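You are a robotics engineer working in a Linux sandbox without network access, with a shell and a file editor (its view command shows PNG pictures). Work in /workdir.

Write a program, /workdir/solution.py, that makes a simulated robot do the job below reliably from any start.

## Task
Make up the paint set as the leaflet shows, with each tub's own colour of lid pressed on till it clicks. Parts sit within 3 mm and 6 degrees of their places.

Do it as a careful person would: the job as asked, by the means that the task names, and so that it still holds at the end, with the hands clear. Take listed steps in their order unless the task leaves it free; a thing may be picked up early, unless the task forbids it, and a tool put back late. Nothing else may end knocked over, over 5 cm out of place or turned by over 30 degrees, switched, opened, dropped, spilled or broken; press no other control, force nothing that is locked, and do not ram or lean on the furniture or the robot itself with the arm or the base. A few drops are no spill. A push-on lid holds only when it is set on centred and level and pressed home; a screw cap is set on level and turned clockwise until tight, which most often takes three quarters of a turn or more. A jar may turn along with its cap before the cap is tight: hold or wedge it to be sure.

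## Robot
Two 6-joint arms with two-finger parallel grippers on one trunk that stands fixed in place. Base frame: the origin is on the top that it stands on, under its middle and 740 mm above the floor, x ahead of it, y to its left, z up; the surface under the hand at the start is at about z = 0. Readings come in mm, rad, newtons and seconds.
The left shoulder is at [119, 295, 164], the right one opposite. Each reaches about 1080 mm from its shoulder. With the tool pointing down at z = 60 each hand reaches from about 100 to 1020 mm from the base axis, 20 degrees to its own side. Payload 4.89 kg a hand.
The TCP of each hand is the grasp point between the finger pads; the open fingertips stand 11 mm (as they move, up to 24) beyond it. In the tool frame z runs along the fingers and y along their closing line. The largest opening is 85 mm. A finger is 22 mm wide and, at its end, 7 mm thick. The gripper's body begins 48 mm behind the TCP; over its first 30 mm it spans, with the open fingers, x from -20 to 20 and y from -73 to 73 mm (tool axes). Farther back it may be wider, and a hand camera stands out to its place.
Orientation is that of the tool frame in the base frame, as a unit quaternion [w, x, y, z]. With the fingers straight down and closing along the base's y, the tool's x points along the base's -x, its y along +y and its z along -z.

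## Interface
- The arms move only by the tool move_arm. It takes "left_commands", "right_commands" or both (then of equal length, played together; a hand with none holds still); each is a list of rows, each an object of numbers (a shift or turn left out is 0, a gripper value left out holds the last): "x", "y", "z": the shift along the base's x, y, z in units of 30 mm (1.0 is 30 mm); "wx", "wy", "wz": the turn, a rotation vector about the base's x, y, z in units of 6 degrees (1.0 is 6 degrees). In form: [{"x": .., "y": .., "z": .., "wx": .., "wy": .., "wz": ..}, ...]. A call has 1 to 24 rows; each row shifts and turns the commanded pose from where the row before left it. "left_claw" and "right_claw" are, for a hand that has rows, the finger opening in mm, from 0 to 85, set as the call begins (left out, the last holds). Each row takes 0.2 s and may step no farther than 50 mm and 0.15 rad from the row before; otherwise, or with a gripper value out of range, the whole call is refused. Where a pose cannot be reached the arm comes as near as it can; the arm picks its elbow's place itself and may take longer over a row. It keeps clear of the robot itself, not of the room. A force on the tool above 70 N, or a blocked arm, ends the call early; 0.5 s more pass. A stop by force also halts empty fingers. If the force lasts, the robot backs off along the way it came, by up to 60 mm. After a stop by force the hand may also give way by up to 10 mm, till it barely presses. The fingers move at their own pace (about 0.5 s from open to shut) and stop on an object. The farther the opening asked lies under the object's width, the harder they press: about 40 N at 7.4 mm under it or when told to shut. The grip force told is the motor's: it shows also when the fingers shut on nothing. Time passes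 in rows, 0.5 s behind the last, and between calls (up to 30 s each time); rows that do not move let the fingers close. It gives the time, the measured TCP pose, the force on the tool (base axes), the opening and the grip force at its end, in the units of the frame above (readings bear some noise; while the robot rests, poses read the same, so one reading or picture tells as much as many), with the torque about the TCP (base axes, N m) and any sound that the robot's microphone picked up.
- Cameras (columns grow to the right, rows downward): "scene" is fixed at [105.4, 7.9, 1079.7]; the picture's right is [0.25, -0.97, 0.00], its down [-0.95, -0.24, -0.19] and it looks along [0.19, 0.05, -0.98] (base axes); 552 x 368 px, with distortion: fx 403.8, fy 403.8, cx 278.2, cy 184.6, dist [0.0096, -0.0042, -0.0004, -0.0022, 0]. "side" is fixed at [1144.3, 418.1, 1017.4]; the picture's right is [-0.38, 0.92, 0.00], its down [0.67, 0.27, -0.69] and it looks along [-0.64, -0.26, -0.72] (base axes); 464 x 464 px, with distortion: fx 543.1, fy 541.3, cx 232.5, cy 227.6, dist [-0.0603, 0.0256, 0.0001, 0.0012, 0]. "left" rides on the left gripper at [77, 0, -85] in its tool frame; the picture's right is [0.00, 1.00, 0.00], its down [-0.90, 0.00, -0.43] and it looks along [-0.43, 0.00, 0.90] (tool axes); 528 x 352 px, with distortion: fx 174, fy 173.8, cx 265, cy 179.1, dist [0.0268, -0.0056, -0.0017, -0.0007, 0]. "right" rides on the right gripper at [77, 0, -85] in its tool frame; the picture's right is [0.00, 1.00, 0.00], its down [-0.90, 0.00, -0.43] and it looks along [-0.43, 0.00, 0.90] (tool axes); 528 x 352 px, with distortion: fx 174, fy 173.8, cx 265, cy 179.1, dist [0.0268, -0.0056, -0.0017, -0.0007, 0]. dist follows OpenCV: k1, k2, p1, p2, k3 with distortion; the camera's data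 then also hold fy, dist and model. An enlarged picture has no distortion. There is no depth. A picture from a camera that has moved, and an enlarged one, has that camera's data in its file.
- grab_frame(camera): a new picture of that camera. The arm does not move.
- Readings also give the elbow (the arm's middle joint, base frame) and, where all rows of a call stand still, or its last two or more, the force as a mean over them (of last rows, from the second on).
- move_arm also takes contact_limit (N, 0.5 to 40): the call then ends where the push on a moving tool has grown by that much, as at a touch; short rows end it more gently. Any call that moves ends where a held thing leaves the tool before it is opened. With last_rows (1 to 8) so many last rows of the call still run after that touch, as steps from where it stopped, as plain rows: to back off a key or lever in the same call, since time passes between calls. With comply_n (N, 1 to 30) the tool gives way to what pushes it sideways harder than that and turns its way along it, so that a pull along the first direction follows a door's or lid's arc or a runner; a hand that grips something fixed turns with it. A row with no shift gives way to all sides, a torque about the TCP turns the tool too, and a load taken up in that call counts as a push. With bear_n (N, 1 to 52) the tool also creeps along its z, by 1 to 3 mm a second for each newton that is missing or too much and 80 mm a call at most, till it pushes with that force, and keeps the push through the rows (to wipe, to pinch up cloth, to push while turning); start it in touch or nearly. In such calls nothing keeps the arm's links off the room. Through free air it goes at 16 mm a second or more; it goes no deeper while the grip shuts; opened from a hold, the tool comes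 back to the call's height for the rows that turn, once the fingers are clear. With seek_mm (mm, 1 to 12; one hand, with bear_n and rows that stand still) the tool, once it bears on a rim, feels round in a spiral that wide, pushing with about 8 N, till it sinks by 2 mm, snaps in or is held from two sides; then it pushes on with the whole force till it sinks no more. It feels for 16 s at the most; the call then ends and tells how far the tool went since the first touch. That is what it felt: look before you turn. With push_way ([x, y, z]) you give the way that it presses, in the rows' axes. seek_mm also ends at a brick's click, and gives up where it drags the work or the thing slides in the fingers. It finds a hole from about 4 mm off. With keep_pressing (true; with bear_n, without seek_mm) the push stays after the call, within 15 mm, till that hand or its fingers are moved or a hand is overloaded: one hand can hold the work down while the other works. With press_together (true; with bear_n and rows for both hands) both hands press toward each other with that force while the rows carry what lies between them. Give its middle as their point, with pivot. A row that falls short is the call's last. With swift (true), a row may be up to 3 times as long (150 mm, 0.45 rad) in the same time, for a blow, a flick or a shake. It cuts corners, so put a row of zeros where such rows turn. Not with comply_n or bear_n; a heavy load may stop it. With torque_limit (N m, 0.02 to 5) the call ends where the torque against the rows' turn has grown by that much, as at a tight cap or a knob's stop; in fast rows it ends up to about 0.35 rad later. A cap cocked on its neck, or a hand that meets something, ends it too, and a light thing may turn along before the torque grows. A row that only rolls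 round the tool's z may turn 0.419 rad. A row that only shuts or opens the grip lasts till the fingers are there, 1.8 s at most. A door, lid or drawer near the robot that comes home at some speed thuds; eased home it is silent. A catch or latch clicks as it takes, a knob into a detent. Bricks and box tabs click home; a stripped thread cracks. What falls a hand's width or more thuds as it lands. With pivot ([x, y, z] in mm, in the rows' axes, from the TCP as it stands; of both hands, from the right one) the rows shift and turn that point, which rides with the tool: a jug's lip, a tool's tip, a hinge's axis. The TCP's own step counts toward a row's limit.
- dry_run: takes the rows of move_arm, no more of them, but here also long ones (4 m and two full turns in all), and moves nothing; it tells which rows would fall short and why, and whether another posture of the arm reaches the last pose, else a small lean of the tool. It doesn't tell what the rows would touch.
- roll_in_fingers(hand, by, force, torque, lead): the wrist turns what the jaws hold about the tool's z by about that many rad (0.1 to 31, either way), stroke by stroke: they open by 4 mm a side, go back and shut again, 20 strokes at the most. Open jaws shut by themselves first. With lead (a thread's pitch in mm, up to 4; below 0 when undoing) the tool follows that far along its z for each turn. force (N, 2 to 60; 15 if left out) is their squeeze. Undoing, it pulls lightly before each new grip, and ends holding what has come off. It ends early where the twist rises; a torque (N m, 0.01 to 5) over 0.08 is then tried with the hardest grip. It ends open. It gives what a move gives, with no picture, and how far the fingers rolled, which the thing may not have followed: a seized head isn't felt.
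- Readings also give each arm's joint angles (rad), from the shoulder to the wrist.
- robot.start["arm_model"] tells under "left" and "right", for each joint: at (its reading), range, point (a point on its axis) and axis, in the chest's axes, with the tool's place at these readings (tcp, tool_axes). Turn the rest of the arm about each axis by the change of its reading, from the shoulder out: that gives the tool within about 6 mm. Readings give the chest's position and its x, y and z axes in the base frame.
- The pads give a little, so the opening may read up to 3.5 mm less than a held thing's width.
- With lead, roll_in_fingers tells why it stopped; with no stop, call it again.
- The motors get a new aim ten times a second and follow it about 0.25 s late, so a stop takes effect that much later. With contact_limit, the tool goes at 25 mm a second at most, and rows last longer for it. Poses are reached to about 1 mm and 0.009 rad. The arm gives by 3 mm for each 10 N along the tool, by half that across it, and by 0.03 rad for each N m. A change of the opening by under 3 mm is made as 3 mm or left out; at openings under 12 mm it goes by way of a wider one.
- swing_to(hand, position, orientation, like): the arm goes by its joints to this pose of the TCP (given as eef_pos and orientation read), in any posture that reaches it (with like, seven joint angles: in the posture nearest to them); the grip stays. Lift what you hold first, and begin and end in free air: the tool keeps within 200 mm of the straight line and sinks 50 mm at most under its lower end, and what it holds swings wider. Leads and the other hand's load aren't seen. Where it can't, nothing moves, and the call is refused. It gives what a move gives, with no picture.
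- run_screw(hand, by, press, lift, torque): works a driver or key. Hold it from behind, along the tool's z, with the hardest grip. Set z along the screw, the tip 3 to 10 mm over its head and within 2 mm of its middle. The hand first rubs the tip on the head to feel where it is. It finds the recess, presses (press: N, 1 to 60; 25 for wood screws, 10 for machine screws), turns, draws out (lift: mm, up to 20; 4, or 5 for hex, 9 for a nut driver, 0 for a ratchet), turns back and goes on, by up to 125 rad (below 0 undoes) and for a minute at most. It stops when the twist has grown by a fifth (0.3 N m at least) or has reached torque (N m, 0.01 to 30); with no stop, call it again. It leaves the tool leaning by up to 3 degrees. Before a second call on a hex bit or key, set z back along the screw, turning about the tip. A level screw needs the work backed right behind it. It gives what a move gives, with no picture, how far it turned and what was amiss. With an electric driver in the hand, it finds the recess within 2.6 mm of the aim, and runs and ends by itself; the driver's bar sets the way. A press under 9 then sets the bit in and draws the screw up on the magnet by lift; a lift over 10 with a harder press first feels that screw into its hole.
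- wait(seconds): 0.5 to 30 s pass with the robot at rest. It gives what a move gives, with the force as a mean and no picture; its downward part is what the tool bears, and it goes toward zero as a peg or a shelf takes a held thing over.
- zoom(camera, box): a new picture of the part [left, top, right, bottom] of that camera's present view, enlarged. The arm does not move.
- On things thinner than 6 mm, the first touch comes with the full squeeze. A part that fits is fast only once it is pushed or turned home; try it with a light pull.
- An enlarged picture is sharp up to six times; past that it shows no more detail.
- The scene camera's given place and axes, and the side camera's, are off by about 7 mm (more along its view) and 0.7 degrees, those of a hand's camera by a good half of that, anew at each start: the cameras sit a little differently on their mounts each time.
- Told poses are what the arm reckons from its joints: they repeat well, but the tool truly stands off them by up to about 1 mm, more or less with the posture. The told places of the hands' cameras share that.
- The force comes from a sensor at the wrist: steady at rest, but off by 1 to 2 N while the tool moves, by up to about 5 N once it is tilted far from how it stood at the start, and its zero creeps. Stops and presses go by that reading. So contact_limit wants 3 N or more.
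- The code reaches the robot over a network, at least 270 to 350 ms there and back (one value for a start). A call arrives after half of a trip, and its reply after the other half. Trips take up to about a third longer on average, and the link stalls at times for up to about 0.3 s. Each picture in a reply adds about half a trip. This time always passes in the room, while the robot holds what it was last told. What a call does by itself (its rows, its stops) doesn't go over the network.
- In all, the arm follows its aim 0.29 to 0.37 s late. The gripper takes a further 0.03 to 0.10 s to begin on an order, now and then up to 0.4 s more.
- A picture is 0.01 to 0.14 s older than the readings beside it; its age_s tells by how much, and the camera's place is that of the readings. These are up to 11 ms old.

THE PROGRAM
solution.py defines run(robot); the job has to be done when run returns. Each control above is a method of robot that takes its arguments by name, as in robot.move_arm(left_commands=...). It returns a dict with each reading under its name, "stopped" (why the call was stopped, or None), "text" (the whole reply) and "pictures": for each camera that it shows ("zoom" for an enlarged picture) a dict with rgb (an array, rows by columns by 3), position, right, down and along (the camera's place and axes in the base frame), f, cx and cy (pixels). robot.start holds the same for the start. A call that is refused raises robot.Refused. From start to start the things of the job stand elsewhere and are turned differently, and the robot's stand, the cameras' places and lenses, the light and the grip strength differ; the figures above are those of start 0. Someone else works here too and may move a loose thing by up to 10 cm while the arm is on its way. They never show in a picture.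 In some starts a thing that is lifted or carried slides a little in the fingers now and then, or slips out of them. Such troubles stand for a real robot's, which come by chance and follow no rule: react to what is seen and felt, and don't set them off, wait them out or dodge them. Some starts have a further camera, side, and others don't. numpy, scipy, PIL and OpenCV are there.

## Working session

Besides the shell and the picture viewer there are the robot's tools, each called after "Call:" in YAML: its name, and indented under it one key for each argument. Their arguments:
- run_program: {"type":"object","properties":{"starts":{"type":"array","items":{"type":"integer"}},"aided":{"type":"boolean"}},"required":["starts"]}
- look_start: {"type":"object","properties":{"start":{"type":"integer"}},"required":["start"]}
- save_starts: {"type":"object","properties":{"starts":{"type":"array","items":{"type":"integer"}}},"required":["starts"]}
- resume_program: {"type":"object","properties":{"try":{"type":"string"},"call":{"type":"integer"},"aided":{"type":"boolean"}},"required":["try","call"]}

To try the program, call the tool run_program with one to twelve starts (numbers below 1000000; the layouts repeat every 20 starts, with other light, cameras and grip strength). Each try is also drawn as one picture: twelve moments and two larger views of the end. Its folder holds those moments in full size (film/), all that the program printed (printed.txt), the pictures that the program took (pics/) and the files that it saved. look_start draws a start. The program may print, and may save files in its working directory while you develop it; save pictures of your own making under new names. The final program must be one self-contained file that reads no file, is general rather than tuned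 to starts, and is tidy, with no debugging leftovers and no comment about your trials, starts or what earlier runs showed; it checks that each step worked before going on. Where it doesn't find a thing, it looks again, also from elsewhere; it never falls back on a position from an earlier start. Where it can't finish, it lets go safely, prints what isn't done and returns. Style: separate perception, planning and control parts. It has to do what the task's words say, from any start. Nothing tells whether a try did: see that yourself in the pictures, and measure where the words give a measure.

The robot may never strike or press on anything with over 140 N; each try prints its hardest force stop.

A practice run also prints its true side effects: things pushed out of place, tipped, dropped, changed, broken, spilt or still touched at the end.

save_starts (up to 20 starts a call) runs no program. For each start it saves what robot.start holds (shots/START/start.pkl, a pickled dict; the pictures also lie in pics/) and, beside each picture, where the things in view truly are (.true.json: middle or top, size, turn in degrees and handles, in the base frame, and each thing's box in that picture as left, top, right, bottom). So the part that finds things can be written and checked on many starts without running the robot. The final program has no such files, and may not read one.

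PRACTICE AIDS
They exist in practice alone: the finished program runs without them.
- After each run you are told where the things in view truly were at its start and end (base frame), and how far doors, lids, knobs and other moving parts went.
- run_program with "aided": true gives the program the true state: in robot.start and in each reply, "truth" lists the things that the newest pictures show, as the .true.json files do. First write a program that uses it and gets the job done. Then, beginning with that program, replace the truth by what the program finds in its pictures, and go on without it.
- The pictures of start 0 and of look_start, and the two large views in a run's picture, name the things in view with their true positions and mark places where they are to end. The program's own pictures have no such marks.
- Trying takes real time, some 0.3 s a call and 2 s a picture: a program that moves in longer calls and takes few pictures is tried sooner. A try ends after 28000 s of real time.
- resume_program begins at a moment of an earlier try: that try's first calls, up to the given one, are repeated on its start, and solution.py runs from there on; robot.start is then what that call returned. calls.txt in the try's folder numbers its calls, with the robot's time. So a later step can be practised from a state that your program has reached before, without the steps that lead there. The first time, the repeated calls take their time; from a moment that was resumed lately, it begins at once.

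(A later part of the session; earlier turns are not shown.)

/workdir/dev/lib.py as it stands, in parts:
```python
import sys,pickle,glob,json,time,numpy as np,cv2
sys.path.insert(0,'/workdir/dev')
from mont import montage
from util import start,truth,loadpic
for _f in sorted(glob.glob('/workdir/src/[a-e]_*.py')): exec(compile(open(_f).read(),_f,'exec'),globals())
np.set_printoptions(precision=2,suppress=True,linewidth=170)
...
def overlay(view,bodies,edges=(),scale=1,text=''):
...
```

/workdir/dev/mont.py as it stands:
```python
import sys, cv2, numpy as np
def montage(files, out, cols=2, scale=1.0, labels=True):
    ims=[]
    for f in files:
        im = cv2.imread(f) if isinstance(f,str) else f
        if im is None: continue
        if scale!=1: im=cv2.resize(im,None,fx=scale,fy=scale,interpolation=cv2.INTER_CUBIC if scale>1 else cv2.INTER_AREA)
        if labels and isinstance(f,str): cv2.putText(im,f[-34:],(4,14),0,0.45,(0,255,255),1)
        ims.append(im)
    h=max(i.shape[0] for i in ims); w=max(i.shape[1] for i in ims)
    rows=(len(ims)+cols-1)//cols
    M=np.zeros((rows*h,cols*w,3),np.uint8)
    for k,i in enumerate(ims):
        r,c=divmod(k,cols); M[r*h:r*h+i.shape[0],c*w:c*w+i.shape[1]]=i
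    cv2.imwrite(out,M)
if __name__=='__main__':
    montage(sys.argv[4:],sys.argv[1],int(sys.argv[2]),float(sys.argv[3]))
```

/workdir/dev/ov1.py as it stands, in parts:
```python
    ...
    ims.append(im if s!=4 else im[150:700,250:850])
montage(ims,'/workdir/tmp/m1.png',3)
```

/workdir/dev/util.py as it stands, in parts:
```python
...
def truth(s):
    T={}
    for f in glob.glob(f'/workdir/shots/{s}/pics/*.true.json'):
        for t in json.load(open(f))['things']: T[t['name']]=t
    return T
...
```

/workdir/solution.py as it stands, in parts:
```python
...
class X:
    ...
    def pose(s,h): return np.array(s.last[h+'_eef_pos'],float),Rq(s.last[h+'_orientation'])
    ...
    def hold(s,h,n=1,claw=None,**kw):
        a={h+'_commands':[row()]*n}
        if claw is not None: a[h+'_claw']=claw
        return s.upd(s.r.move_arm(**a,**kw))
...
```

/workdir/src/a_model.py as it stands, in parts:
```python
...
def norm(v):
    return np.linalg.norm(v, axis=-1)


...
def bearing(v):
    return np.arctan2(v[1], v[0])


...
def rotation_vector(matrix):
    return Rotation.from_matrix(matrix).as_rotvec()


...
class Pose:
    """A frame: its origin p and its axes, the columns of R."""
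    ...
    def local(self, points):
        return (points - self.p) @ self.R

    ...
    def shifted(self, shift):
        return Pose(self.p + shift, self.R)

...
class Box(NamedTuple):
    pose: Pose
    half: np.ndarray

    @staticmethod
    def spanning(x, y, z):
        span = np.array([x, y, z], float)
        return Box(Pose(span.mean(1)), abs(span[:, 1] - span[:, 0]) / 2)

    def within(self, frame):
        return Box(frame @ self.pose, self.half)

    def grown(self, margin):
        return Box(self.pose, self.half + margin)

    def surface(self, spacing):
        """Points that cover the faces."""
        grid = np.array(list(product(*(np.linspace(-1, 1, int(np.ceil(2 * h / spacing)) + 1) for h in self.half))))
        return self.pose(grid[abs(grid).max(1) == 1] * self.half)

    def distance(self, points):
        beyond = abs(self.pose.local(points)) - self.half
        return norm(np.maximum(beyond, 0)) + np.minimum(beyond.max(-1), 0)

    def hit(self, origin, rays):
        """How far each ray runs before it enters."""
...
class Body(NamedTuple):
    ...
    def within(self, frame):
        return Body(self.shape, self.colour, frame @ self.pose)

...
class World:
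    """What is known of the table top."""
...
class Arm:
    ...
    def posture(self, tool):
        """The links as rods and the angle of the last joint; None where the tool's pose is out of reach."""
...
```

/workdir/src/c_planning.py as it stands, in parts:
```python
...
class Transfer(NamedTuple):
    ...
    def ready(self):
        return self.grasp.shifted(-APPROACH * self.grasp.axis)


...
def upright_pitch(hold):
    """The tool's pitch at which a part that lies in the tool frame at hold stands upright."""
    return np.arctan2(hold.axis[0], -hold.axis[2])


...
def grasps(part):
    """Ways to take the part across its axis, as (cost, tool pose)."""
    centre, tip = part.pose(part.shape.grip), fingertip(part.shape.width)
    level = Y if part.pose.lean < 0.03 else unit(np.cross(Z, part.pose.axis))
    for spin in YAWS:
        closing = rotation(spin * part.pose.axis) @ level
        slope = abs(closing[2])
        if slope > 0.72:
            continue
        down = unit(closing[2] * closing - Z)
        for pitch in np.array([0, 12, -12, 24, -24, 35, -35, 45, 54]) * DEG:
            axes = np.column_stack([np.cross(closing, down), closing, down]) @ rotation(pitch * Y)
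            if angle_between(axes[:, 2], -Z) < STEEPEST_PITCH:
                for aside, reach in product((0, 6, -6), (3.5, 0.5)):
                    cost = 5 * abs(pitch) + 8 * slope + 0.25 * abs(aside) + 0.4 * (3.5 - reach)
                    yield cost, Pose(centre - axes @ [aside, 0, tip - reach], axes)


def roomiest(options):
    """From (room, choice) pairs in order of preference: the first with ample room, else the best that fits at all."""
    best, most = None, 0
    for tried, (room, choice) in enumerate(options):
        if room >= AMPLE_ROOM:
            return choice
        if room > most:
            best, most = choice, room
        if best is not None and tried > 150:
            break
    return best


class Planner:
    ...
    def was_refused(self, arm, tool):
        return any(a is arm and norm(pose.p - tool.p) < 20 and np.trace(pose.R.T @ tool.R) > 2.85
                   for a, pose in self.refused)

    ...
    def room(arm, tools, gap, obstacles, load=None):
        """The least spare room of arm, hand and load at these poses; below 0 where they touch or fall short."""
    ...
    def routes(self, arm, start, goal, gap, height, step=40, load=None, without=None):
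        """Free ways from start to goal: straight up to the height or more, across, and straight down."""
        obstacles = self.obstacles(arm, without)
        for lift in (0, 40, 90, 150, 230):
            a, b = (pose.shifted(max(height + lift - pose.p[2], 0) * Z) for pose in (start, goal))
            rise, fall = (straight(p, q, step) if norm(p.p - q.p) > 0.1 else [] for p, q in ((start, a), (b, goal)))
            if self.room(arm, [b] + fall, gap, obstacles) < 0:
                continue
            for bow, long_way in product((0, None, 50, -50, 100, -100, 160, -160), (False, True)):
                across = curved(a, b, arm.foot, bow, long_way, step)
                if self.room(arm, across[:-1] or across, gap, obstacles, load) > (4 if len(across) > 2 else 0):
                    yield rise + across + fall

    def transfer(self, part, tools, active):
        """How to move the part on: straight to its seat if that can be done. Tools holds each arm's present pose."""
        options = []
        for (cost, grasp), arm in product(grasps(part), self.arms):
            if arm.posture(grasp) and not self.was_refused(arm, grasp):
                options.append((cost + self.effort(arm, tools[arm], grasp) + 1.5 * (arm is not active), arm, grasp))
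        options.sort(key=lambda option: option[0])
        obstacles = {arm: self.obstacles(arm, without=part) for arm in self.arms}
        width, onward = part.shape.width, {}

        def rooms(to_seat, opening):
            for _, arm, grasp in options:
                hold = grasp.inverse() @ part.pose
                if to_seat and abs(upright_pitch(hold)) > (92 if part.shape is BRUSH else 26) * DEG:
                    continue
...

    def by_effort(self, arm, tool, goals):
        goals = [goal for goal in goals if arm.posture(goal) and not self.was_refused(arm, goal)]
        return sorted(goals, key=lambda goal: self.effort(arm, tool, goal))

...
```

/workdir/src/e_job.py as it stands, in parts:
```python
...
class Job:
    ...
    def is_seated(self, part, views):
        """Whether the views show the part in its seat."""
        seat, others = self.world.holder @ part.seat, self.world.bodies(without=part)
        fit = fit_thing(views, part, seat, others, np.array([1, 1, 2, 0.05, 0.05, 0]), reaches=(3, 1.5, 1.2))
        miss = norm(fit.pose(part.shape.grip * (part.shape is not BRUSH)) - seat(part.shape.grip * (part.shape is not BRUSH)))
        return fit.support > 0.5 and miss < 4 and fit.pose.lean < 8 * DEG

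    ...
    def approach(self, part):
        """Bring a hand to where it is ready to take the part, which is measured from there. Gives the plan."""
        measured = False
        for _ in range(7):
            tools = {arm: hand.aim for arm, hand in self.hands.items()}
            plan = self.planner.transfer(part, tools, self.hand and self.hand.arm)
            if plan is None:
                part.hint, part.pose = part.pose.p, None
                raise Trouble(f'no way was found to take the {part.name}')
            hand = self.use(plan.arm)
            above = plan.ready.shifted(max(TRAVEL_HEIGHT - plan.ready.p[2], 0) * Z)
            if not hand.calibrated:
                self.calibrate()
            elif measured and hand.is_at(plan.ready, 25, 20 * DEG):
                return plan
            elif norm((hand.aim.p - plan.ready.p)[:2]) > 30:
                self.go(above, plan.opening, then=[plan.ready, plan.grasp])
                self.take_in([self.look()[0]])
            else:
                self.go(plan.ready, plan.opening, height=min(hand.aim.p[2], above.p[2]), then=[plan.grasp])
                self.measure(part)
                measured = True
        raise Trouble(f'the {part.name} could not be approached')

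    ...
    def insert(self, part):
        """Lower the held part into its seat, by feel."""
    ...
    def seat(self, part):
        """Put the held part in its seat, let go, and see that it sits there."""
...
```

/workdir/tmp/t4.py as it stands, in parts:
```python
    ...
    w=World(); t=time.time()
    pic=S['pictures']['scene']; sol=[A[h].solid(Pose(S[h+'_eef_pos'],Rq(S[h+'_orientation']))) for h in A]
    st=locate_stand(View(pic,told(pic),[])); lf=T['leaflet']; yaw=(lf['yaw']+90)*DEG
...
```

```bash
cd /workdir; cat > dev/ed.py <<'E'
def sub(f,a,b,n=1):
    import glob
    f=glob.glob(f'/workdir/src/{f}_*.py')[0]; s=open(f).read()
    assert s.count(a)>=1 and (n==0 or s.count(a)==n),(s.count(a),a[:80])
    open(f,'w').write(s.replace(a,b))
def cut(f,a,b,new):
    import glob
    f=glob.glob(f'/workdir/src/{f}_*.py')[0]; s=open(f).read()
    assert s.count(a)==1,(s.count(a),a); i=s.index(a); j=s.index(b,i+1) if b else len(s)
    open(f,'w').write(s[:i]+new+s[j:])
E
python3 - <<'E'
import sys; sys.path.insert(0,'/workdir/dev')
from ed import *
sub('c',"for lift in (0, 40, 90, 150, 230):","for lift in (0, 40, 90, 150, 230) + (-40, -80, -120) * (load is None):")
cut('c',"                for aside, reach in product((0, 6, -6), (3.5, 0.5)):","def roomiest",'''                yield [(5 * abs(pitch) + 8 * slope + 0.25 * abs(aside) + 0.4 * (3.5 - reach),
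                        Pose(centre - axes @ [aside, 0, tip - reach], axes))
                       for aside, reach in product((0, 6, -6), (3.5, 0.5))]


''')
sub('c','"""Ways to take the part across its axis, as (cost, tool pose)."""','"""Ways to take the part across its axis: for each turn of the tool, a list of (cost, tool pose)."""')
cut('c',"        for (cost, grasp), arm in product(grasps(part), self.arms):","        options.sort(",'''        for variants, arm in product(grasps(part), self.arms):
            first = variants[0][1]
            if arm.posture(first) and not self.was_refused(arm, first):
                effort = self.effort(arm, tools[arm], first) + 1.5 * (arm is not active)
                options += [(cost + effort, arm, grasp) for cost, grasp in variants]
''')
cut('c',"    @staticmethod\n    def effort","    def by_effort",'''    @staticmethod
    def effort(arm, tool, goal):
        """A cost for turning the wrist from the tool's pose to the goal, and for coming near the arm's limits."""
        roll, now = arm.posture(goal)[2], (arm.posture(tool) or (0, 0, 0))[2]
        stretch = max(abs(norm((goal.p - arm.foot)[:2]) - 570) - 240, 0)
        return 0.5 * abs(roll - now) + 0.6 * max(abs(roll) - 2, 0) + 0.04 * stretch

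    def overhead(self, plan):
        """The pose straight over the plan's ready pose, at travel height or as near to it as the arm gets."""
        poses = (plan.ready.shifted(rise * Z) for rise in np.arange(TRAVEL_HEIGHT - plan.ready.p[2], 0, -25))
        obstacles = self.obstacles(plan.arm)
        return next((pose for pose in poses if self.room(plan.arm, [pose], plan.opening, obstacles) > 0), plan.ready)

''')
sub('e',"            above = plan.ready.shifted(max(TRAVEL_HEIGHT - plan.ready.p[2], 0) * Z)\n","            above = self.planner.overhead(plan)\n")
cut('e',"        miss = norm(fit.pose(part.shape.grip * (part","        return fit.support > 0.5","        miss = norm(fit.pose(part.shape.grip) - seat(part.shape.grip)) - 0.03 * part.shape.grip[2]\n")
sub('e',"miss < 4 and","miss < 3.5 and")
E
cat > dev/trace.py <<'E'


# ---- development tracing (not part of the final program) ----
import pickle as _pk, time as _tm, traceback as _tb, builtins as _bi
_out=[]; _rec=[]
def _log(*a):
    s=' '.join(str(x) for x in a); _out.append(s)
    if globals().get('_ECHO'): _bi.print(s)
def print(*a):
    _log('##',*a)
    if not globals().get('_ECHO'): _bi.print(*a)
def _P(p): return 'None' if p is None else f"{np.round(p.p,1).tolist()} lean{np.degrees(min(p.lean,np.pi-p.lean) if p.lean>2.2 and 0 else p.lean):.0f} yaw{np.degrees(bearing(p.R[:,0])):.0f}"
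class _Rec:
    def __init__(s,r): s._r=r; s.start=r.start; s.Refused=r.Refused; s.n=0; s.truth={}; s.t=0; s.keep('start',{},r.start)
    def keep(s,name,kw,rep):
        for t in rep.get('truth',[]): s.truth[t['name']]=t
        s.t=rep.get('t',s.t)
        c=dict(rep); c['pictures']={k:{a:b for a,b in v.items() if a!='rgb'} for k,v in rep.get('pictures',{}).items()}
        _rec.append((name,kw,c))
    def __getattr__(s,name):
        def f(**kw):
            rep=getattr(s._r,name)(**kw); s.n+=1; s.keep(name,kw,rep)
            heard=[l for l in rep['text'].splitlines() if l.startswith('heard')]
            if name=='dry_run' and 'fall short' in rep['text']: _log(f'    [{s.n}] dry',rep['text'][:260].replace('\n',' '))
            if name=='move_arm' and (rep['stopped'] or heard or 'contact_limit' in kw):
                h='left' if 'left_commands' in kw else 'right'
                _log(f'    [{s.n}] t{s.t} lim',kw.get('contact_limit'),rep[h+'_eef_pos'],'F',rep[h+'_ft_force'],'gap',rep[h+'_finger_gap'],*heard,(rep['stopped'] or '')[:110].replace('the force on the tool changed by as much as was asked','touch'))
            elif heard: _log(f'    [{s.n}]',*heard)
            return rep
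        return f
def _true(job,part):
    n=part.name.replace(' tub',' paint tub').replace(' lid',' tub lid'); n='chubby brush' if n=='brush' else n
    t=job.link.robot.truth.get(n); return f"TRUE {t['centre']} tilt{t['tilt']} z{t['foot_top_z']}" if t else ''
def _wrap(cls,name,post):
    f=getattr(cls,name)
    def g(self,*a,**k):
        r=f(self,*a,**k); m=post(self,r,*a)
        if m: _log(f'  [{_R.n}] t{_R.t} {name}:',m)
        return r
    setattr(cls,name,g)
_fits=[]
_ff=fit_frame
def fit_frame(views,guess,members,others,*a,**k):
    r=_ff(views,guess,members,others,*a,**k); _fits.append((_R.n,views,r,members,others))
    if not globals().get('_ECHO'): del _fits[:-3]
    return r
def _sup(): r=_fits[-1][2]; return f'sup{r.support:.2f}/{sum(e.expected for e in r.edges)}'
_wrap(Job,'calibrate',lambda s,r:f"{s.hand.side} {np.round(s.hand.camera.p-CAMERA.p,1)} {np.round(np.degrees(rotation_vector(CAMERA.R.T@s.hand.camera.R)),2)} holder {_P(s.world.holder)}")
_wrap(Job,'survey',lambda s,r:f"holder {_P(s.world.holder)} stand {_P(s.world.stand)} missing {[p.name for p in s.world.parts if not p.pose and not p.placed]}")
_wrap(Job,'prepare',lambda s,r:f"shift {s.scene_shift.round(1)} strangers {[b.centres[0].round() for b in s.world.strangers]}")
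_wrap(Job,'measure',lambda s,r,p:f"{p.name} {_P(p.pose)} {_sup()} {_true(s,p)}")
_wrap(Job,'examine',lambda s,r,p,h:f"{p.name} hint {h.round()} -> {_P(p.pose)} {_true(s,p)}")
_wrap(Job,'take',lambda s,r,p,pl:f"{p.name} {pl.arm.side} {'seat' if pl.to_seat else 'TABLE'} hold {s.hand.hold.p.round(1)} pitch {np.degrees(upright_pitch(s.hand.hold)):.1f} gap {s.hand.gap}")
_wrap(Job,'measure_hold',lambda s,r,*a:f"{s.hand.hold.p.round(1)} pitch {np.degrees(upright_pitch(s.hand.hold)):.1f} {_sup()} {_true(s,s.hand.part)}")
_wrap(Job,'hover',lambda s,r,p:f"goal {r.p.round(1)} holder {s.world.holder.p[:2].round(1)} {np.degrees(bearing(s.world.holder.R[:,0])):.1f} {_sup()}")
_wrap(Job,'is_seated',lambda s,r,p,v:f"{p.name} {r} off {(s.world.holder@p.seat).local(_fits[-1][2].pose.p).round(1)} lean {np.degrees(_fits[-1][2].pose.lean):.1f} {_sup()} {_true(s,p)}")
_wrap(Job,'press_lid',lambda s,r,p:f"{p.name} {r}")
_wrap(Job,'set_down',lambda s,r,*a,**k:'done')
_mv=World.move
def _move(self,thing,pose):
    if thing.pose and norm(thing.pose.p-pose.p)>10: _log(f'  [{_R.n}] MOVED {thing.name} {thing.pose.p.round()} -> {pose.p.round()}')
    _mv(self,thing,pose)
World.move=_move
_run=run
def run(robot):
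    global _R,_job
    _R=_Rec(robot); t=_tm.process_time()
    try: _job=Job(_R); _job.run()
    except Exception: _log(_tb.format_exc()); raise
    finally:
        _log(f'END t{_R.t} calls {_R.n} cpu {_tm.process_time()-t:.0f}')
        if not globals().get('_ECHO'):
            open('trace.txt','w').write('\n'.join(_out)+'\n'); _pk.dump(_rec,open('rec.pkl','wb'))
E
cat > dev/build.sh <<'E'
#!/bin/bash
# build.sh [final]
cd /workdir; cat src/[a-e]_*.py > solution.py
[ "$1" = final ] || cat dev/trace.py $2 >> solution.py
python3 -c "import ast;ast.parse(open('/workdir/solution.py').read())"; wc -l solution.py
E
chmod +x dev/build.sh
cat > dev/replay.py <<'E'
"""from replay import *; G=replay('runs/008_start0',upto=N) -> namespace with _fits,_job"""
import sys,pickle,glob,cv2,numpy as np
sys.path.insert(0,'/workdir/dev')
import lib
from mont import montage
class Stop(Exception): pass
class Fake:
    class Refused(Exception): pass
    def __init__(s,d,upto):
        s.d=d; s.rec=pickle.load(open(d+'/rec.pkl','rb')); s.i=0; s.upto=upto; s.start=s.load(0)
    def load(s,i):
        r=dict(s.rec[i][2]); r['pictures']={k:dict(v,rgb=cv2.imread(f'{s.d}/pics/{i:03d}_{k}.png')[:,:,::-1].copy()) for k,v in r['pictures'].items()}
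        return r
    def __getattr__(s,name):
        def f(**kw):
            s.i+=1
            if s.i>min(s.upto,len(s.rec)-1): raise Stop()
            if s.rec[s.i][0]!=name: print('DIVERGED at',s.i,name,'recorded',s.rec[s.i][0]); raise Stop()
            return s.load(s.i)
        return f
def replay(d,upto=10**6,old=False,echo=False,hook=None):
    src=open(d+'/solution.py').read() if old else ''.join(open(f).read() for f in sorted(glob.glob('/workdir/src/[a-e]_*.py')))+open('/workdir/dev/trace.py').read()
    import types; m=types.ModuleType('sol'); sys.modules['sol']=m; G=m.__dict__
    exec(compile(src,'sol.py','exec'),G); G['_ECHO']=True
    if not echo: G['_log']=lambda *a:G['_out'].append(' '.join(map(str,a)))
    init=G['View'].__init__
    def vi(self,p,*a): init(self,p,*a); self.rgb=p['rgb']; G['_views'].append((G['_R'].n if '_R' in G else 0,self))
    G['_views']=[]; G['View'].__init__=vi
    if hook: hook(G)
    try: G['run'](Fake(d,upto))
    except Stop: pass
    return G
def show_fits(G,ns,out='/workdir/tmp/m1.png',cols=3,scale=1,last=None):
    ims=[]
    for n in ns:
        fs=[f for f in G['_fits'] if f[0]==n]
        for _,views,r,members,others in (fs[-last:] if last else fs):
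            for v,e in zip(views,r.edges): ims.append(lib.overlay(v,[b.within(r.pose) for b in members]+others,[e],scale,f'{n} sup {r.support:.2f}'))
    montage(ims[:12],out,cols)
E
dev/build.sh; python3 tmp/t4.py | grep -v stand | tail -10
```

```text
1729 solution.py
    lp0:30/4z0 lp0:13/10z0 rp0:74/4z0 rp0:9/9z0 lp0:33/9z0 lp0:10/5z0 lp0:17/18z0 lp0:18/19z0 lp0:17/19z0 lp0:15/11z0 lp0:11/7z0 lp0:13/17z0 lp0:11/10z0 3.5
    lp0:27/12z0 rp-12:None/10z0 rp0:14/10z0 rp0:12/11z0 rp0:12/6z0 rp0:10/7z0 rp0:11/9z0 rp0:17/18z0 rp-12:10/7z0 rp0:12/14z0 rp0:17/17z0 rp-12:17/21z0 rp0:8/13z0 3.9
    lp0:40/9z0 lp0:10/4z0 lp0:12/6z0 rp0:70/11z0 rp0:20/7z0 lp0:29/11z0 lp0:9/7z0 lp0:11/10z0 lp0:9/4z0 lp0:11/5z0 lp0:12/11z0 lp0:11/11z0 lp0:9/4z0 2.7
    rp0:75/8z0 rp0:13/10z0 rp0:11/8z0 rp0:13/7z0 rp0:13/11z0 rp0:13/10z0 rp0:15/11z0 rp0:10/9z0 rp0:15/16z0 rp0:17/13z0 rp0:11/11z0 lp0:67/16z0 lp0:14/9z0 3.7
    rp0:66/10z0 rp0:13/8z0 rp0:12/10z0 rp0:10/12z0 rp0:13/9z0 rp0:11/5z0 rp0:15/8z0 rp-12:11/9z0 rp0:11/6z0 rp0:13/7z0 rp0:14/15z0 rp0:8/4z0 rp0:9/6z0 3.2
    lp0:43/11z0 rp0:75/10z0 rp0:13/12z0 rp0:16/10z0 rp0:13/12z0 rp0:13/11z0 rp0:9/8z0 rp0:15/15z0 rp0:18/20z0 rp0:15/11z0 rp0:10/7z0 rp0:16/16z0 rp0:13/11z0 2.8
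    rp0:58/12z0 rp0:10/5z0 rp0:16/14z0 rp0:16/14z0 rp0:16/14z0 rp0:16/14z0 rp0:10/8z0 rp0:14/12z0 rp0:9/7z0 rp0:11/11z0 lp0:68/7z0 lp0:12/7z0 lp0:8/13z0 3.0
    rp0:61/10z0 rp0:11/6z0 rp0:11/5z0 rp0:12/13z0 rp0:13/8z0 rp0:13/8z0 rp0:17/11z0 rp0:9/8z0 rp0:8/4z0 rp0:14/8z0 rp0:9/8z0 lp0:None/16z0 lp0:9/4z0 3.1
    rp0:70/9z0 rp0:11/5z0 rp0:10/7z0 rp0:12/10z0 rp0:13/8z0 rp0:11/8z0 rp-12:14/8z0 rp12:11/9z0 rp0:12/12z0 lp0:73/14z0 lp0:12/12z0 lp0:15/28z40 lp0:12/6z0 4.2
    lp24:44/6z0 lp0:13/9z0 rp0:None/9z0 rp0:10/9z0 rp0:15/11z0 rp0:11/9z0 rp0:16/9z0 lp0:67/11z0 lp0:11/12z0 lp0:13/7z0 lp12:11/8z0 rp0:72/5z0 rp0:8/5z0 4.6
```

Call:
run_program:
  starts: [0]
  aided: true

```text
start 0: the program ran to its end; ended at 2223 s after 1083 calls; force stops 0; side effects: none; picture: runs/008_start0/film.png
truly, at the start (base frame, mm): paint holder middle [357.0, 199.0, 19.0], turned 1.0 degrees; red paint tub middle [303.0, 316.0, 15.0], turned 59.0 degrees; orange paint tub middle [378.0, -35.0, 15.0], turned 112.0 degrees; yellow paint tub middle [442.0, 307.0, 15.0], turned -9.0 degrees; green paint tub middle [222.0, 56.0, 15.0], turned -45.0 degrees; blue paint tub middle [509.0, 329.0, 15.0], turned -153.0 degrees; purple paint tub middle [189.0, 285.0, 15.0], turned -6.0 degrees; chubby brush middle [491.0, -42.0, 83.0], turned -88.0 degrees; red tub lid middle [527.0, -210.0, 6.0], turned 110.0 degrees; orange tub lid middle [437.0, -266.0, 6.0], turned -3.0 degrees; yellow tub lid middle [299.0, -255.0, 6.0], turned -93.0 degrees; green tub lid middle [465.0, -119.0, 6.0], turned -68.0 degrees; blue tub lid middle [266.0, -15.0, 6.0], turned -130.0 degrees; purple tub lid middle [372.0, -126.0, 6.0], turned -69.0 degrees; brush block middle [491.0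, -42.0, 18.0], turned -88.0 degrees; leaflet middle [658.0, 141.0, 133.0], turned -87.0 degrees
truly, at the end (base frame, mm): paint holder middle [368.0, 169.0, 19.0], turned -9.0 degrees; red paint tub middle [292.0, 210.0, 23.0], turned 49.0 degrees; orange paint tub middle [349.0, 202.0, 23.0], turned 151.0 degrees; yellow paint tub middle [331.0, 0.0, 15.0], turned -47.0 degrees; green paint tub middle [283.0, 152.0, 23.0], turned -40.0 degrees; blue paint tub middle [341.0, 143.0, 23.0], turned 166.0 degrees; purple paint tub middle [402.0, 130.0, 28.0], turned 9.0 degrees; chubby brush middle [462.0, 185.0, 83.0], turned -67.0 degrees; red tub lid middle [292.0, 210.0, 37.0], turned 131.0 degrees; orange tub lid middle [349.0, 202.0, 37.0], turned 33.0 degrees; yellow tub lid middle [331.0, 0.0, 29.0], turned -85.0 degrees; green tub lid middle [283.0, 152.0, 37.0], turned -48.0 degrees; blue tub lid middle [341.0, 143.0, 37.0], turned -110.0 degrees; purple tub lid middle [409.0, 121.0, 37.0], turned -9.0 degrees; brush block middle [491.0, -42.0, 18.0], turned -88.0 degrees; leaflet middle [658.0, 141.0, 133.0], turned -87.0 degrees
.
Trouble: the red lid no longer shows in its seat.
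Trouble: the purple lid no longer shows in its seat.
Trouble: the blue lid no longer shows in its seat.
Trouble: the yellow lid is not as it was seen.
Trouble: the yellow lid cannot be seated as it is held.
Trouble: the yellow lid is not as it was seen.
Trouble: the yellow lid is not as it was seen.
Trouble: the yellow lid is not as it was seen.
Trouble: the yellow lid is not as it was seen.
Trouble: the yellow lid is not as it was seen.
Trouble: the yellow lid is not as it was seen.
Trouble: the yellow lid is not as it was seen.
Trouble: the orange lid could not be approached.
Trouble: the orange lid could not be approached.
Trouble: the orange lid could not be approached.
Trouble: the orange lid could not be approached.
Trouble: the orange lid could not be approached.
Trouble: the orange lid could not be approached.
Trouble: the orange lid could not be approached.
Trouble: the orange lid could not be approached.
Trouble: the orange lid could not be approached.
Trouble: the red lid is not as it was seen.
Trouble: the red lid is not as it was seen.
Trouble: the red lid is not as it was seen.
Trouble: the red lid is not as it was seen.
Trouble: the red lid is not as it was seen.
Trouble: the red lid is not as it was seen.
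Trouble: the red lid is not as it was seen.
Trouble: the red lid is not as it was seen.
Trouble: the red lid is not as it was seen.
Trouble: no way was found to take the purple lid.
Trouble: the purple lid is not as it was seen.
Trouble: no way was found to take the purple lid.
Trouble: no way was found to take the purple lid.
Trouble: no way was found to take the purple lid.
Trouble: no way was found to take the purple lid.
Trouble: no way was found to take the purple lid.
Trouble: no way was found to take the purple lid.
Trouble: no way was found to take the purple lid.
Trouble: the blue lid is not as it was seen.
Trouble: the blue lid is not as it was seen.
Trouble: the blue lid slipped out of the fingers.
Trouble: the blue lid is not as it was seen.
Trouble: the right hand has no free way to [342. 142. 220.].
Trouble: the right hand has no free way to [-204. -659.  340.].
Trouble: the right hand has no free way to [-204. -659.  340.].
Trouble: the right hand has no free way to [-204. -659.  340.].
Trouble: the right hand has no free way to [-204. -659.  340.].
Trouble: the right hand has no free way to [369. 119. 215.].
Not done: yellow lid, orange lid, red lid, purple lid, blue lid.
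```

```bash
cd /workdir; wc -l src/*.py; head -150 runs/008_start0/trace.txt | cut -c1-190
```

```text
  413 src/a_model.py
  386 src/b_perception.py
  282 src/c_planning.py
  127 src/d_control.py
  448 src/e_job.py
 1656 total
  [14] t23.3 survey: holder [346.8, 199.5, 0.0] lean0 yaw1 stand [578.2, 136.0, 0.0] lean0 yaw4 missing []
  [27] t55.0 calibrate: left [-2.3 -1.   8.2] [-0.2  -0.19 -0.05] holder [332.9, 198.1, 0.0] lean0 yaw1
  [27] t55.0 prepare: shift [-13.9  -1.3   0. ] strangers []
  [33] t62.3 measure: yellow tub [442.8, 306.5, 0.0] lean0 yaw0 sup1.00/97 TRUE [442.0, 307.0, 15.0] tilt0 z[0.0, 30.0]
    [36] t68.2 lim 5 [443.2, 306.4, 37.4] F [-0.2, -0.3, 0.0] gap 47.1 
  [38] t71.9 take: yellow tub left seat hold [-0.2  0.  37.6] pitch -0.2 gap 30.7
  [41] t74.1 measure_hold: [ 0.1 -0.1 37.6] pitch -0.2 sup0.99/83 TRUE [390.0, 230.0, 72.0] tilt0 z[57.0, 87.0]
  [42] t76.0 hover: goal [390.1 229.3  45.6] holder [332.7 198.2] 1.1 sup0.99/383
    [43] t79.7 lim 4 [390.4, 229.0, 45.8] F [-0.2, -0.5, -0.1] gap 30.7 stopped in row 14 (left hand): touch; the commanded pose now l
  [46] t83.1 is_seated: yellow tub True off [ 0.2 -0.3 -1. ] lean 1.5 sup1.00/90 TRUE [390.0, 230.0, 23.0] tilt0 z[8.0, 38.0]
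  [52] t90.6 measure: orange tub [377.6, -35.8, 0.0] lean0 yaw0 sup1.00/97 TRUE [378.0, -35.0, 15.0] tilt0 z[0.0, 30.0]
    [55] t96.5 lim 5 [377.5, -35.5, 37.0] F [-0.7, -0.2, -0.1] gap 47.1 
  [57] t100.2 take: orange tub left seat hold [ 0.2 -0.  36.8] pitch 0.2 gap 30.7
  [60] t103.6 measure_hold: [-0. -0. 38.] pitch -0.7 sup0.99/82 TRUE [335.0, 230.0, 71.0] tilt0 z[56.0, 86.0]
  [61] t105.5 hover: goal [332.3 227.1  46. ] holder [332.6 197.6] 1.0 sup0.96/336
    [62] t109.2 lim 4 [333.2, 227.5, 44.7] F [-0.8, 0.0, 1.1] gap 30.7 stopped in row 14 (left hand): touch; the commanded pose now l
  [65] t112.7 is_seated: orange tub True off [ 0.5 -0.9 -0.9] lean 1.7 sup0.98/90 TRUE [333.0, 228.0, 23.0] tilt0 z[8.0, 38.0]
  [82] t153.0 calibrate: right [-2.5 -3.8  4.9] [-0.06 -0.27  0.32] holder [332.8, 198.3, 0.0] lean0 yaw1
  [88] t160.5 measure: red tub [302.9, 315.8, 0.0] lean0 yaw0 sup1.00/96 TRUE [303.0, 316.0, 15.0] tilt0 z[0.0, 30.0]
    [91] t166.4 lim 5 [302.7, 315.7, 36.5] F [-0.1, -0.1, 0.8] gap 47.1 
  [93] t170.0 take: red tub right seat hold [-0.   0.  36.7] pitch -0.1 gap 30.7
  [96] t172.3 measure_hold: [ 0.4 -0.3 36.9] pitch -0.4 sup0.96/85 TRUE [274.0, 225.0, 70.0] tilt0 z[55.0, 86.0]
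  [97] t174.1 hover: goal [274.2 226.6  44.9] holder [332.5 198. ] 1.4 sup0.84/158
    [98] t177.8 lim 4 [273.9, 226.6, 44.9] F [-0.2, -0.1, 1.5] gap 30.7 stopped in row 14 (right hand): touch; the commanded pose now 
  [101] t181.3 is_seated: red tub True off [-0.1  0.2 -1.2] lean 1.7 sup1.00/90 TRUE [274.0, 226.0, 23.0] tilt0 z[8.0, 38.0]
  [107] t188.4 measure: purple tub [188.3, 285.1, 0.0] lean0 yaw0 sup0.83/96 TRUE [189.0, 285.0, 15.0] tilt0 z[0.0, 30.0]
    [110] t194.3 lim 5 [188.4, 285.2, 36.9] F [0.0, -0.5, 1.3] gap 47.7 
  [112] t197.9 take: purple tub right seat hold [ 0.1 -0.  37.1] pitch -0.2 gap 30.4
  [115] t201.1 measure_hold: [-0.7 -0.1 39. ] pitch -1.2 sup0.88/86 TRUE [392.0, 167.0, 71.0] tilt0 z[56.0, 87.0]
  [116] t202.9 hover: goal [390.1 170.3  46.9] holder [332.7 198.1] 1.3 sup0.75/183
    [117] t206.7 lim 4 [390.8, 170.8, 45.3] F [0.0, 0.0, 1.5] gap 30.4 stopped in row 14 (right hand): touch; the commanded pose now 
  [120] t210.1 is_seated: purple tub True off [-1.3  1.  -1.8] lean 3.2 sup0.86/92 TRUE [391.0, 170.0, 23.0] tilt0 z[8.0, 38.0]
  [131] t239.0 measure: blue tub [509.0, 329.1, 0.0] lean0 yaw0 sup1.00/96 TRUE [509.0, 329.0, 15.0] tilt0 z[0.0, 30.0]
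    [134] t244.8 lim 5 [509.3, 329.0, 37.2] F [0.1, 0.3, 0.0] gap 47.7 
  [136] t248.5 take: blue tub left seat hold [ 0.5  0.  37.4] pitch -0.3 gap 30.4
  [139] t251.7 measure_hold: [ 0.5 -0.2 37.7] pitch -0.4 sup0.88/84 TRUE [332.0, 169.0, 71.0] tilt0 z[56.0, 86.0]
  [140] t253.5 hover: goal [333.5 167.8  45.7] holder [332.6 197.7] 1.1 sup0.91/225
    [141] t257.2 lim 4 [333.9, 168.1, 45.4] F [0.3, -0.1, 0.7] gap 30.4 stopped in row 14 (left hand): touch; the commanded pose now l
  [144] t260.6 is_seated: blue tub True off [-0.7  0.8 -0.8] lean 2.5 sup0.98/90 TRUE [334.0, 168.0, 23.0] tilt0 z[8.0, 38.0]
  [150] t267.5 measure: green tub [221.5, 56.0, 0.0] lean0 yaw0 sup1.00/97 TRUE [222.0, 56.0, 15.0] tilt0 z[0.0, 30.0]
    [153] t273.4 lim 5 [221.4, 55.5, 37.2] F [0.2, 0.1, 0.0] gap 47.1 
  [155] t277.0 take: green tub left seat hold [ 0.5  0.  37.4] pitch -0.2 gap 30.7
  [158] t279.5 measure_hold: [ 0.6 -0.3 37.6] pitch -0.2 sup0.98/84 TRUE [276.0, 165.0, 71.0] tilt0 z[55.0, 86.0]
  [159] t281.2 hover: goal [275.9 166.5  45.6] holder [332.8 197.7] 1.1 sup0.87/193
    [160] t285.0 lim 4 [276.4, 166.1, 45.5] F [-0.1, 0.2, 0.5] gap 30.7 stopped in row 14 (left hand): touch; the commanded pose now l
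  [163] t288.4 is_seated: green tub True off [ 0.2  0.5 -1.1] lean 1.9 sup0.98/89 TRUE [276.0, 166.0, 23.0] tilt0 z[8.0, 38.0]
  [169] t296.6 measure: yellow lid [299.2, -255.1, 0.0] lean0 yaw0 sup1.00/52 TRUE [299.0, -255.0, 6.0] tilt0 z[0.0, 12.0]
    [172] t302.4 lim 5 [298.6, -254.8, 25.8] F [0.5, -0.2, 0.1] gap 50.5 
  [174] t306.0 take: yellow lid left seat hold [-0.5  0.  25.8] pitch 0.0 gap 34.1
  [177] t311.1 measure_hold: [ 0.3 -0.1 25.3] pitch 1.8 sup1.00/33 TRUE [391.0, 229.0, 62.0] tilt0 z[56.0, 68.0]
  [178] t312.9 hover: goal [390.9 228.9  56.3] holder [332.4 198.4] 1.0 sup0.93/104
    [179] t315.1 lim 4 [392.0, 229.4, 62.4] F [-0.5, -0.9, 0.2] gap 34.1 stopped in row 7 (left hand): touch; the commanded pose now li
  [183] t318.5 measure_hold: [ 0.2 -0.1 25.5] pitch 1.2 sup1.00/33 TRUE [391.0, 229.0, 61.0] tilt2 z[54.0, 68.0]
  [184] t320.2 hover: goal [390.2 229.1  56.5] holder [332.1 198.3] 1.1 sup0.96/102
    [185] t322.7 lim 4 [390.4, 228.7, 57.5] F [0.2, 0.4, -0.7] gap 34.1 heard: snap stopped in row 8 (left hand): touch; the commanded pose now li
    [186] t324.9 lim 16 [390.9, 228.7, 57.3] F [0.7, -0.2, 1.3] gap 34.1 stopped in row 7 (left hand): touch; the commanded pose now li
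  [189] t328.3 is_seated: yellow lid True off [-1.   0.2  2.8] lean 1.6 sup1.00/30 TRUE [390.0, 229.0, 37.0] tilt0 z[31.0, 43.0]
  [195] t336.7 measure: orange lid [436.6, -266.5, 0.0] lean0 yaw0 sup1.00/51 TRUE [437.0, -266.0, 6.0] tilt0 z[0.0, 12.0]
    [198] t342.6 lim 5 [436.4, -266.7, 26.3] F [0.0, -0.2, -0.3] gap 49.6 
  [200] t346.2 take: orange lid left seat hold [ 0.1  0.  25.5] pitch 0.0 gap 34.1
  [203] t351.7 measure_hold: [ 0.5  0.4 25.8] pitch 2.7 sup0.97/32 TRUE [331.0, 228.0, 62.0] tilt0 z[56.0, 68.0]
  [204] t353.6 hover: goal [333.1 226.6  56.7] holder [332.3 197.8] 0.9 sup0.95/116
    [205] t356.1 lim 4 [333.0, 226.5, 57.6] F [2.0, 0.6, -0.7] gap 34.1 heard: snap stopped in row 8 (left hand): touch; the commanded pose now li
    [206] t358.2 lim 16 [332.8, 226.4, 57.0] F [0.2, 0.2, 1.2] gap 34.1 stopped in row 7 (left hand): touch; the commanded pose now li
  [209] t361.6 is_seated: orange lid True off [-0.3 -0.1  1.5] lean 3.0 sup1.00/29 TRUE [332.0, 227.0, 37.0] tilt0 z[31.0, 43.0]
  [215] t369.9 measure: red lid [526.2, -209.8, 0.0] lean0 yaw0 sup1.00/52 TRUE [527.0, -210.0, 6.0] tilt0 z[0.0, 12.0]
    [218] t375.8 lim 5 [526.1, -210.5, 25.9] F [-0.3, -0.5, -0.3] gap 50.5 
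  [220] t379.4 take: red lid left seat hold [ 0.4  0.  26. ] pitch 0.1 gap 33.5
  [223] t384.7 measure_hold: [ 0.7  0.  25.9] pitch 2.0 sup1.00/33 TRUE [273.0, 226.0, 62.0] tilt0 z[56.0, 68.0]
  [224] t386.6 hover: goal [274.6 225.5  56.9] holder [331.8 197.4] 1.1 sup0.79/102
    [225] t389.1 lim 4 [275.2, 225.7, 57.6] F [-0.2, -0.3, -1.4] gap 33.5 heard: snap stopped in row 8 (left hand): touch; the commanded pose now li
    [226] t391.1 lim 16 [275.5, 225.3, 57.5] F [-0.1, -0.5, 1.7] gap 33.5 stopped in row 6 (left hand): touch; the commanded pose now li
  [229] t394.5 is_seated: red lid True off [-0.4  0.3  2.3] lean 2.8 sup1.00/29 TRUE [274.0, 226.0, 37.0] tilt0 z[31.0, 43.0]
  [235] t402.4 measure: purple lid [371.4, -125.8, 0.0] lean0 yaw0 sup1.00/52 TRUE [372.0, -126.0, 6.0] tilt0 z[0.0, 12.0]
    [238] t408.3 lim 5 [371.6, -125.3, 26.3] F [0.6, 0.4, 0.4] gap 49.6 
  [240] t411.9 take: purple lid left seat hold [-0.3 -0.  26.5] pitch 0.1 gap 33.5
  [243] t415.6 measure_hold: [-0.1 -0.3 29.4] pitch 1.0 sup0.91/33 TRUE [390.0, 168.0, 60.0] tilt1 z[54.0, 66.0]
  [244] t417.4 hover: goal [391.7 169.3  60.4] holder [332.5 197.7] 1.5 sup0.78/88
    [245] t419.7 lim 4 [392.0, 168.9, 64.9] F [0.8, 0.1, -0.7] gap 33.5 stopped in row 7 (left hand): touch; the commanded pose now li
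    [246] t422.4 lim 16 [392.0, 168.8, 60.5] F [0.0, 0.8, 1.6] gap 33.5 heard: snap stopped in row 9 (left hand): touch; the commanded pose now li
  [249] t425.9 is_seated: purple lid True off [ 0.2 -0.2  0.2] lean 1.2 sup1.00/29 TRUE [392.0, 169.0, 37.0] tilt0 z[31.0, 43.0]
  [255] t433.4 measure: blue lid [265.6, -15.1, 0.0] lean0 yaw0 sup1.00/52 TRUE [266.0, -15.0, 6.0] tilt0 z[0.0, 12.0]
    [258] t439.3 lim 5 [265.7, -15.4, 25.6] F [-0.4, 0.0, -0.5] gap 50.5 
  [260] t442.9 take: blue lid left seat hold [ 0.2  0.  25.8] pitch 0.2 gap 33.5
  [263] t445.8 measure_hold: [ 0.6 -0.2 25.8] pitch 1.4 sup0.91/33 TRUE [334.0, 167.0, 62.0] tilt0 z[56.0, 68.0]
  [264] t447.6 hover: goal [334.2 167.4  56.7] holder [332.4 197.8] 1.2 sup0.81/113
    [265] t450.1 lim 4 [334.6, 167.1, 57.4] F [-0.3, -0.2, -1.0] gap 33.5 heard: snap stopped in row 8 (left hand): touch; the commanded pose now li
    [266] t452.1 lim 16 [335.0, 167.0, 57.3] F [0.2, 0.5, 0.9] gap 33.5 stopped in row 6 (left hand): touch; the commanded pose now li
  [269] t455.5 is_seated: blue lid True off [0.4 0.  0.2] lean 1.4 sup1.00/30 TRUE [334.0, 168.0, 37.0] tilt0 z[31.0, 43.0]
  [275] t462.9 measure: green lid [465.1, -118.8, 0.0] lean0 yaw0 sup0.96/51 TRUE [465.0, -119.0, 6.0] tilt0 z[0.0, 12.0]
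    [278] t468.8 lim 5 [464.3, -118.8, 25.8] F [0.2, -0.4, 0.1] gap 49.6 
  [280] t472.6 take: green lid left seat hold [-0.1  0.  25.9] pitch -0.1 gap 33.5
  [283] t477.6 measure_hold: [ 0.1 -0.2 25.8] pitch 0.3 sup0.97/32 TRUE [275.0, 167.0, 62.0] tilt0 z[56.0, 69.0]
  [284] t479.4 hover: goal [275.  166.4  56.8] holder [332.1 197.6] 1.2 sup0.88/113
    [285] t481.9 lim 4 [275.4, 166.7, 57.6] F [0.0, -0.2, -0.6] gap 33.5 heard: snap stopped in row 8 (left hand): touch; the commanded pose now li
    [286] t484.0 lim 16 [275.8, 166.2, 57.0] F [0.7, -0.1, 1.0] gap 33.5 stopped in row 6 (left hand): touch; the commanded pose now li
  [289] t487.5 is_seated: green lid True off [0.2 0.1 0.7] lean 1.5 sup1.00/29 TRUE [276.0, 166.0, 37.0] tilt0 z[31.0, 43.0]
  [295] t494.6 measure: brush [490.7, -42.5, 8.0] lean0 yaw0 sup1.00/46 TRUE [491.0, -42.0, 83.0] tilt0 z[8.0, 157.0]
    [298] t500.5 lim 5 [490.9, -42.5, 114.6] F [-0.5, -0.3, -0.1] gap 28.8 
  [300] t504.5 take: brush left seat hold [ -0.4  -0.  106.8] pitch 0.3 gap 12.7
  [303] t508.0 measure_hold: [6.000e-01 1.000e-01 1.046e+02] pitch 0.7 sup1.00/97 TRUE [447.0, 230.0, 131.0] tilt0 z[56.0, 205.0]
  [304] t509.8 hover: goal [447.4 229.5 112.5] holder [332.4 198.2] 1.1 sup0.78/135
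    [305] t513.4 lim 4 [448.0, 229.8, 114.9] F [0.1, 0.1, 0.0] gap 12.7 stopped in row 14 (left hand): touch; the commanded pose now l
  [308] t516.8 is_seated: brush True off [ 3.2 -1.1  2.6] lean 2.6 sup0.92/37 TRUE [446.0, 231.0, 83.0] tilt0 z[8.0, 157.0]
  [315] t527.7 is_seated: yellow lid False off [-0.8 -0.5  3. ] lean 10.0 sup0.89/81 TRUE [390.0, 229.0, 37.0] tilt0 z[31.0, 43.0]
## Trouble: the yellow lid no longer shows in its seat.
  [315] t527.7 is_seated: orange lid False off [-0.8 -0.1  2.8] lean 15.0 sup0.89/75 TRUE [332.0, 227.0, 37.0] tilt0 z[31.0, 43.0]
## Trouble: the orange lid no longer shows in its seat.
  [315] t527.7 is_seated: red lid False off [-0.7 -0.1  0.8] lean 12.1 sup0.94/54 TRUE [274.0, 226.0, 37.0] tilt0 z[31.0, 43.0]
## Trouble: the red lid no longer shows in its seat.
  [315] t527.7 is_seated: purple lid False off [0.5 0.3 1.1] lean 13.7 sup0.94/63 TRUE [392.0, 169.0, 37.0] tilt0 z[31.0, 43.0]
## Trouble: the purple lid no longer shows in its seat.
  [315] t527.7 is_seated: blue lid False off [0.8 0.9 1.9] lean 11.8 sup0.86/78 TRUE [334.0, 168.0, 37.0] tilt0 z[31.0, 43.0]
## Trouble: the blue lid no longer shows in its seat.
  [315] t527.7 is_seated: green lid True off [0.6 1.1 2.4] lean 6.8 sup0.80/81 TRUE [276.0, 166.0, 37.0] tilt0 z[31.0, 43.0]
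  [315] t527.7 is_seated: brush True off [ 2.9 -0.1  2.4] lean 1.9 sup0.96/115 TRUE [446.0, 231.0, 83.0] tilt0 z[8.0, 157.0]
  [327] t544.6 examine: yellow lid hint [379. 207.  16.] -> [392.1, 226.1, 31.9] lean37 yaw133 TRUE [390.0, 229.0, 37.0] tilt0 z[31.0, 43.0]
## Trouble: the yellow lid is not as it was seen.
  [347] t584.1 examine: yellow lid hint [401. 207.  16.] -> [386.0, 228.0, 32.0] lean42 yaw4 TRUE [390.0, 229.0, 37.0] tilt0 z[31.0, 43.0]
  [356] t617.5 measure: yellow lid [392.8, 229.1, 28.7] lean8 yaw4 sup0.83/41 TRUE [390.0, 229.0, 37.0] tilt0 z[31.0, 43.0]
    [359] t623.7 lim 5 [389.6, 228.9, 57.4] F [-0.4, 0.5, -0.6] gap 49.9 
  [361] t627.1 take: yellow lid left seat hold [ 2.9 -0.  29. ] pitch -19.7 gap 34.1
  [364] t629.4 measure_hold: [ 6.  -0.4 25.8] pitch -8.2 sup0.82/28 TRUE [387.0, 229.0, 64.0] tilt8 z[55.0, 73.0]
## Trouble: the yellow lid cannot be seated as it is held.
    [370] t639.5 lim 4 [332.0, -0.8, 50.5] F [0.1, 0.5, 0.7] gap 34.1 stopped in row 10 (left hand): touch; the commanded pose now l
  [372] t642.9 set_down: done
## Trouble: the yellow lid is not as it was seen.
## Trouble: the yellow lid is not as it was seen.
## Trouble: the yellow lid is not as it was seen.
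## Trouble: the yellow lid is not as it was seen.
## Trouble: the yellow lid is not as it was seen.
## Trouble: the yellow lid is not as it was seen.
## Trouble: the yellow lid is not as it was seen.
  [434] t720.6 examine: orange lid hint [373. 195.  16.] -> None TRUE [349.0, 202.0, 37.0] tilt0 z[31.0, 43.0]
  [447] t741.4 examine: orange lid hint [327. 194.  16.] -> [347.0, 206.0, 34.7] lean70 yaw-65 TRUE [349.0, 202.0, 37.0] tilt0 z[31.0, 43.0]
## Trouble: the orange lid could not be approached.
## Trouble: the orange lid could not be approached.
## Trouble: the orange lid could not be approached.
  [555] MOVED purple lid [425. 132.   0.] -> [417. 121.   0.]
## Trouble: the orange lid could not be approached.
## Trouble: the orange lid could not be approached.
## Trouble: the orange lid could not be approached.
## Trouble: the orange lid could not be approached.
## Trouble: the orange lid could not be approached.
## Trouble: the orange lid could not be approached.
  [702] MOVED purple lid [411. 118.   0.] -> [424. 108.   0.]
  [712] t1497.7 examine: red lid hint [311. 196.  16.] -> [290.5, 209.5, 34.4] lean32 yaw21 TRUE [292.0, 210.0, 37.0] tilt0 z[31.0, 43.0]
## Trouble: the red lid is not as it was seen.
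  [731] t1529.5 examine: red lid hint [316. 212.  16.] -> [292.1, 207.0, 34.3] lean57 yaw83 TRUE [292.0, 210.0, 37.0] tilt0 z[31.0, 43.0]
## Trouble: the red lid is not as it was seen.
```

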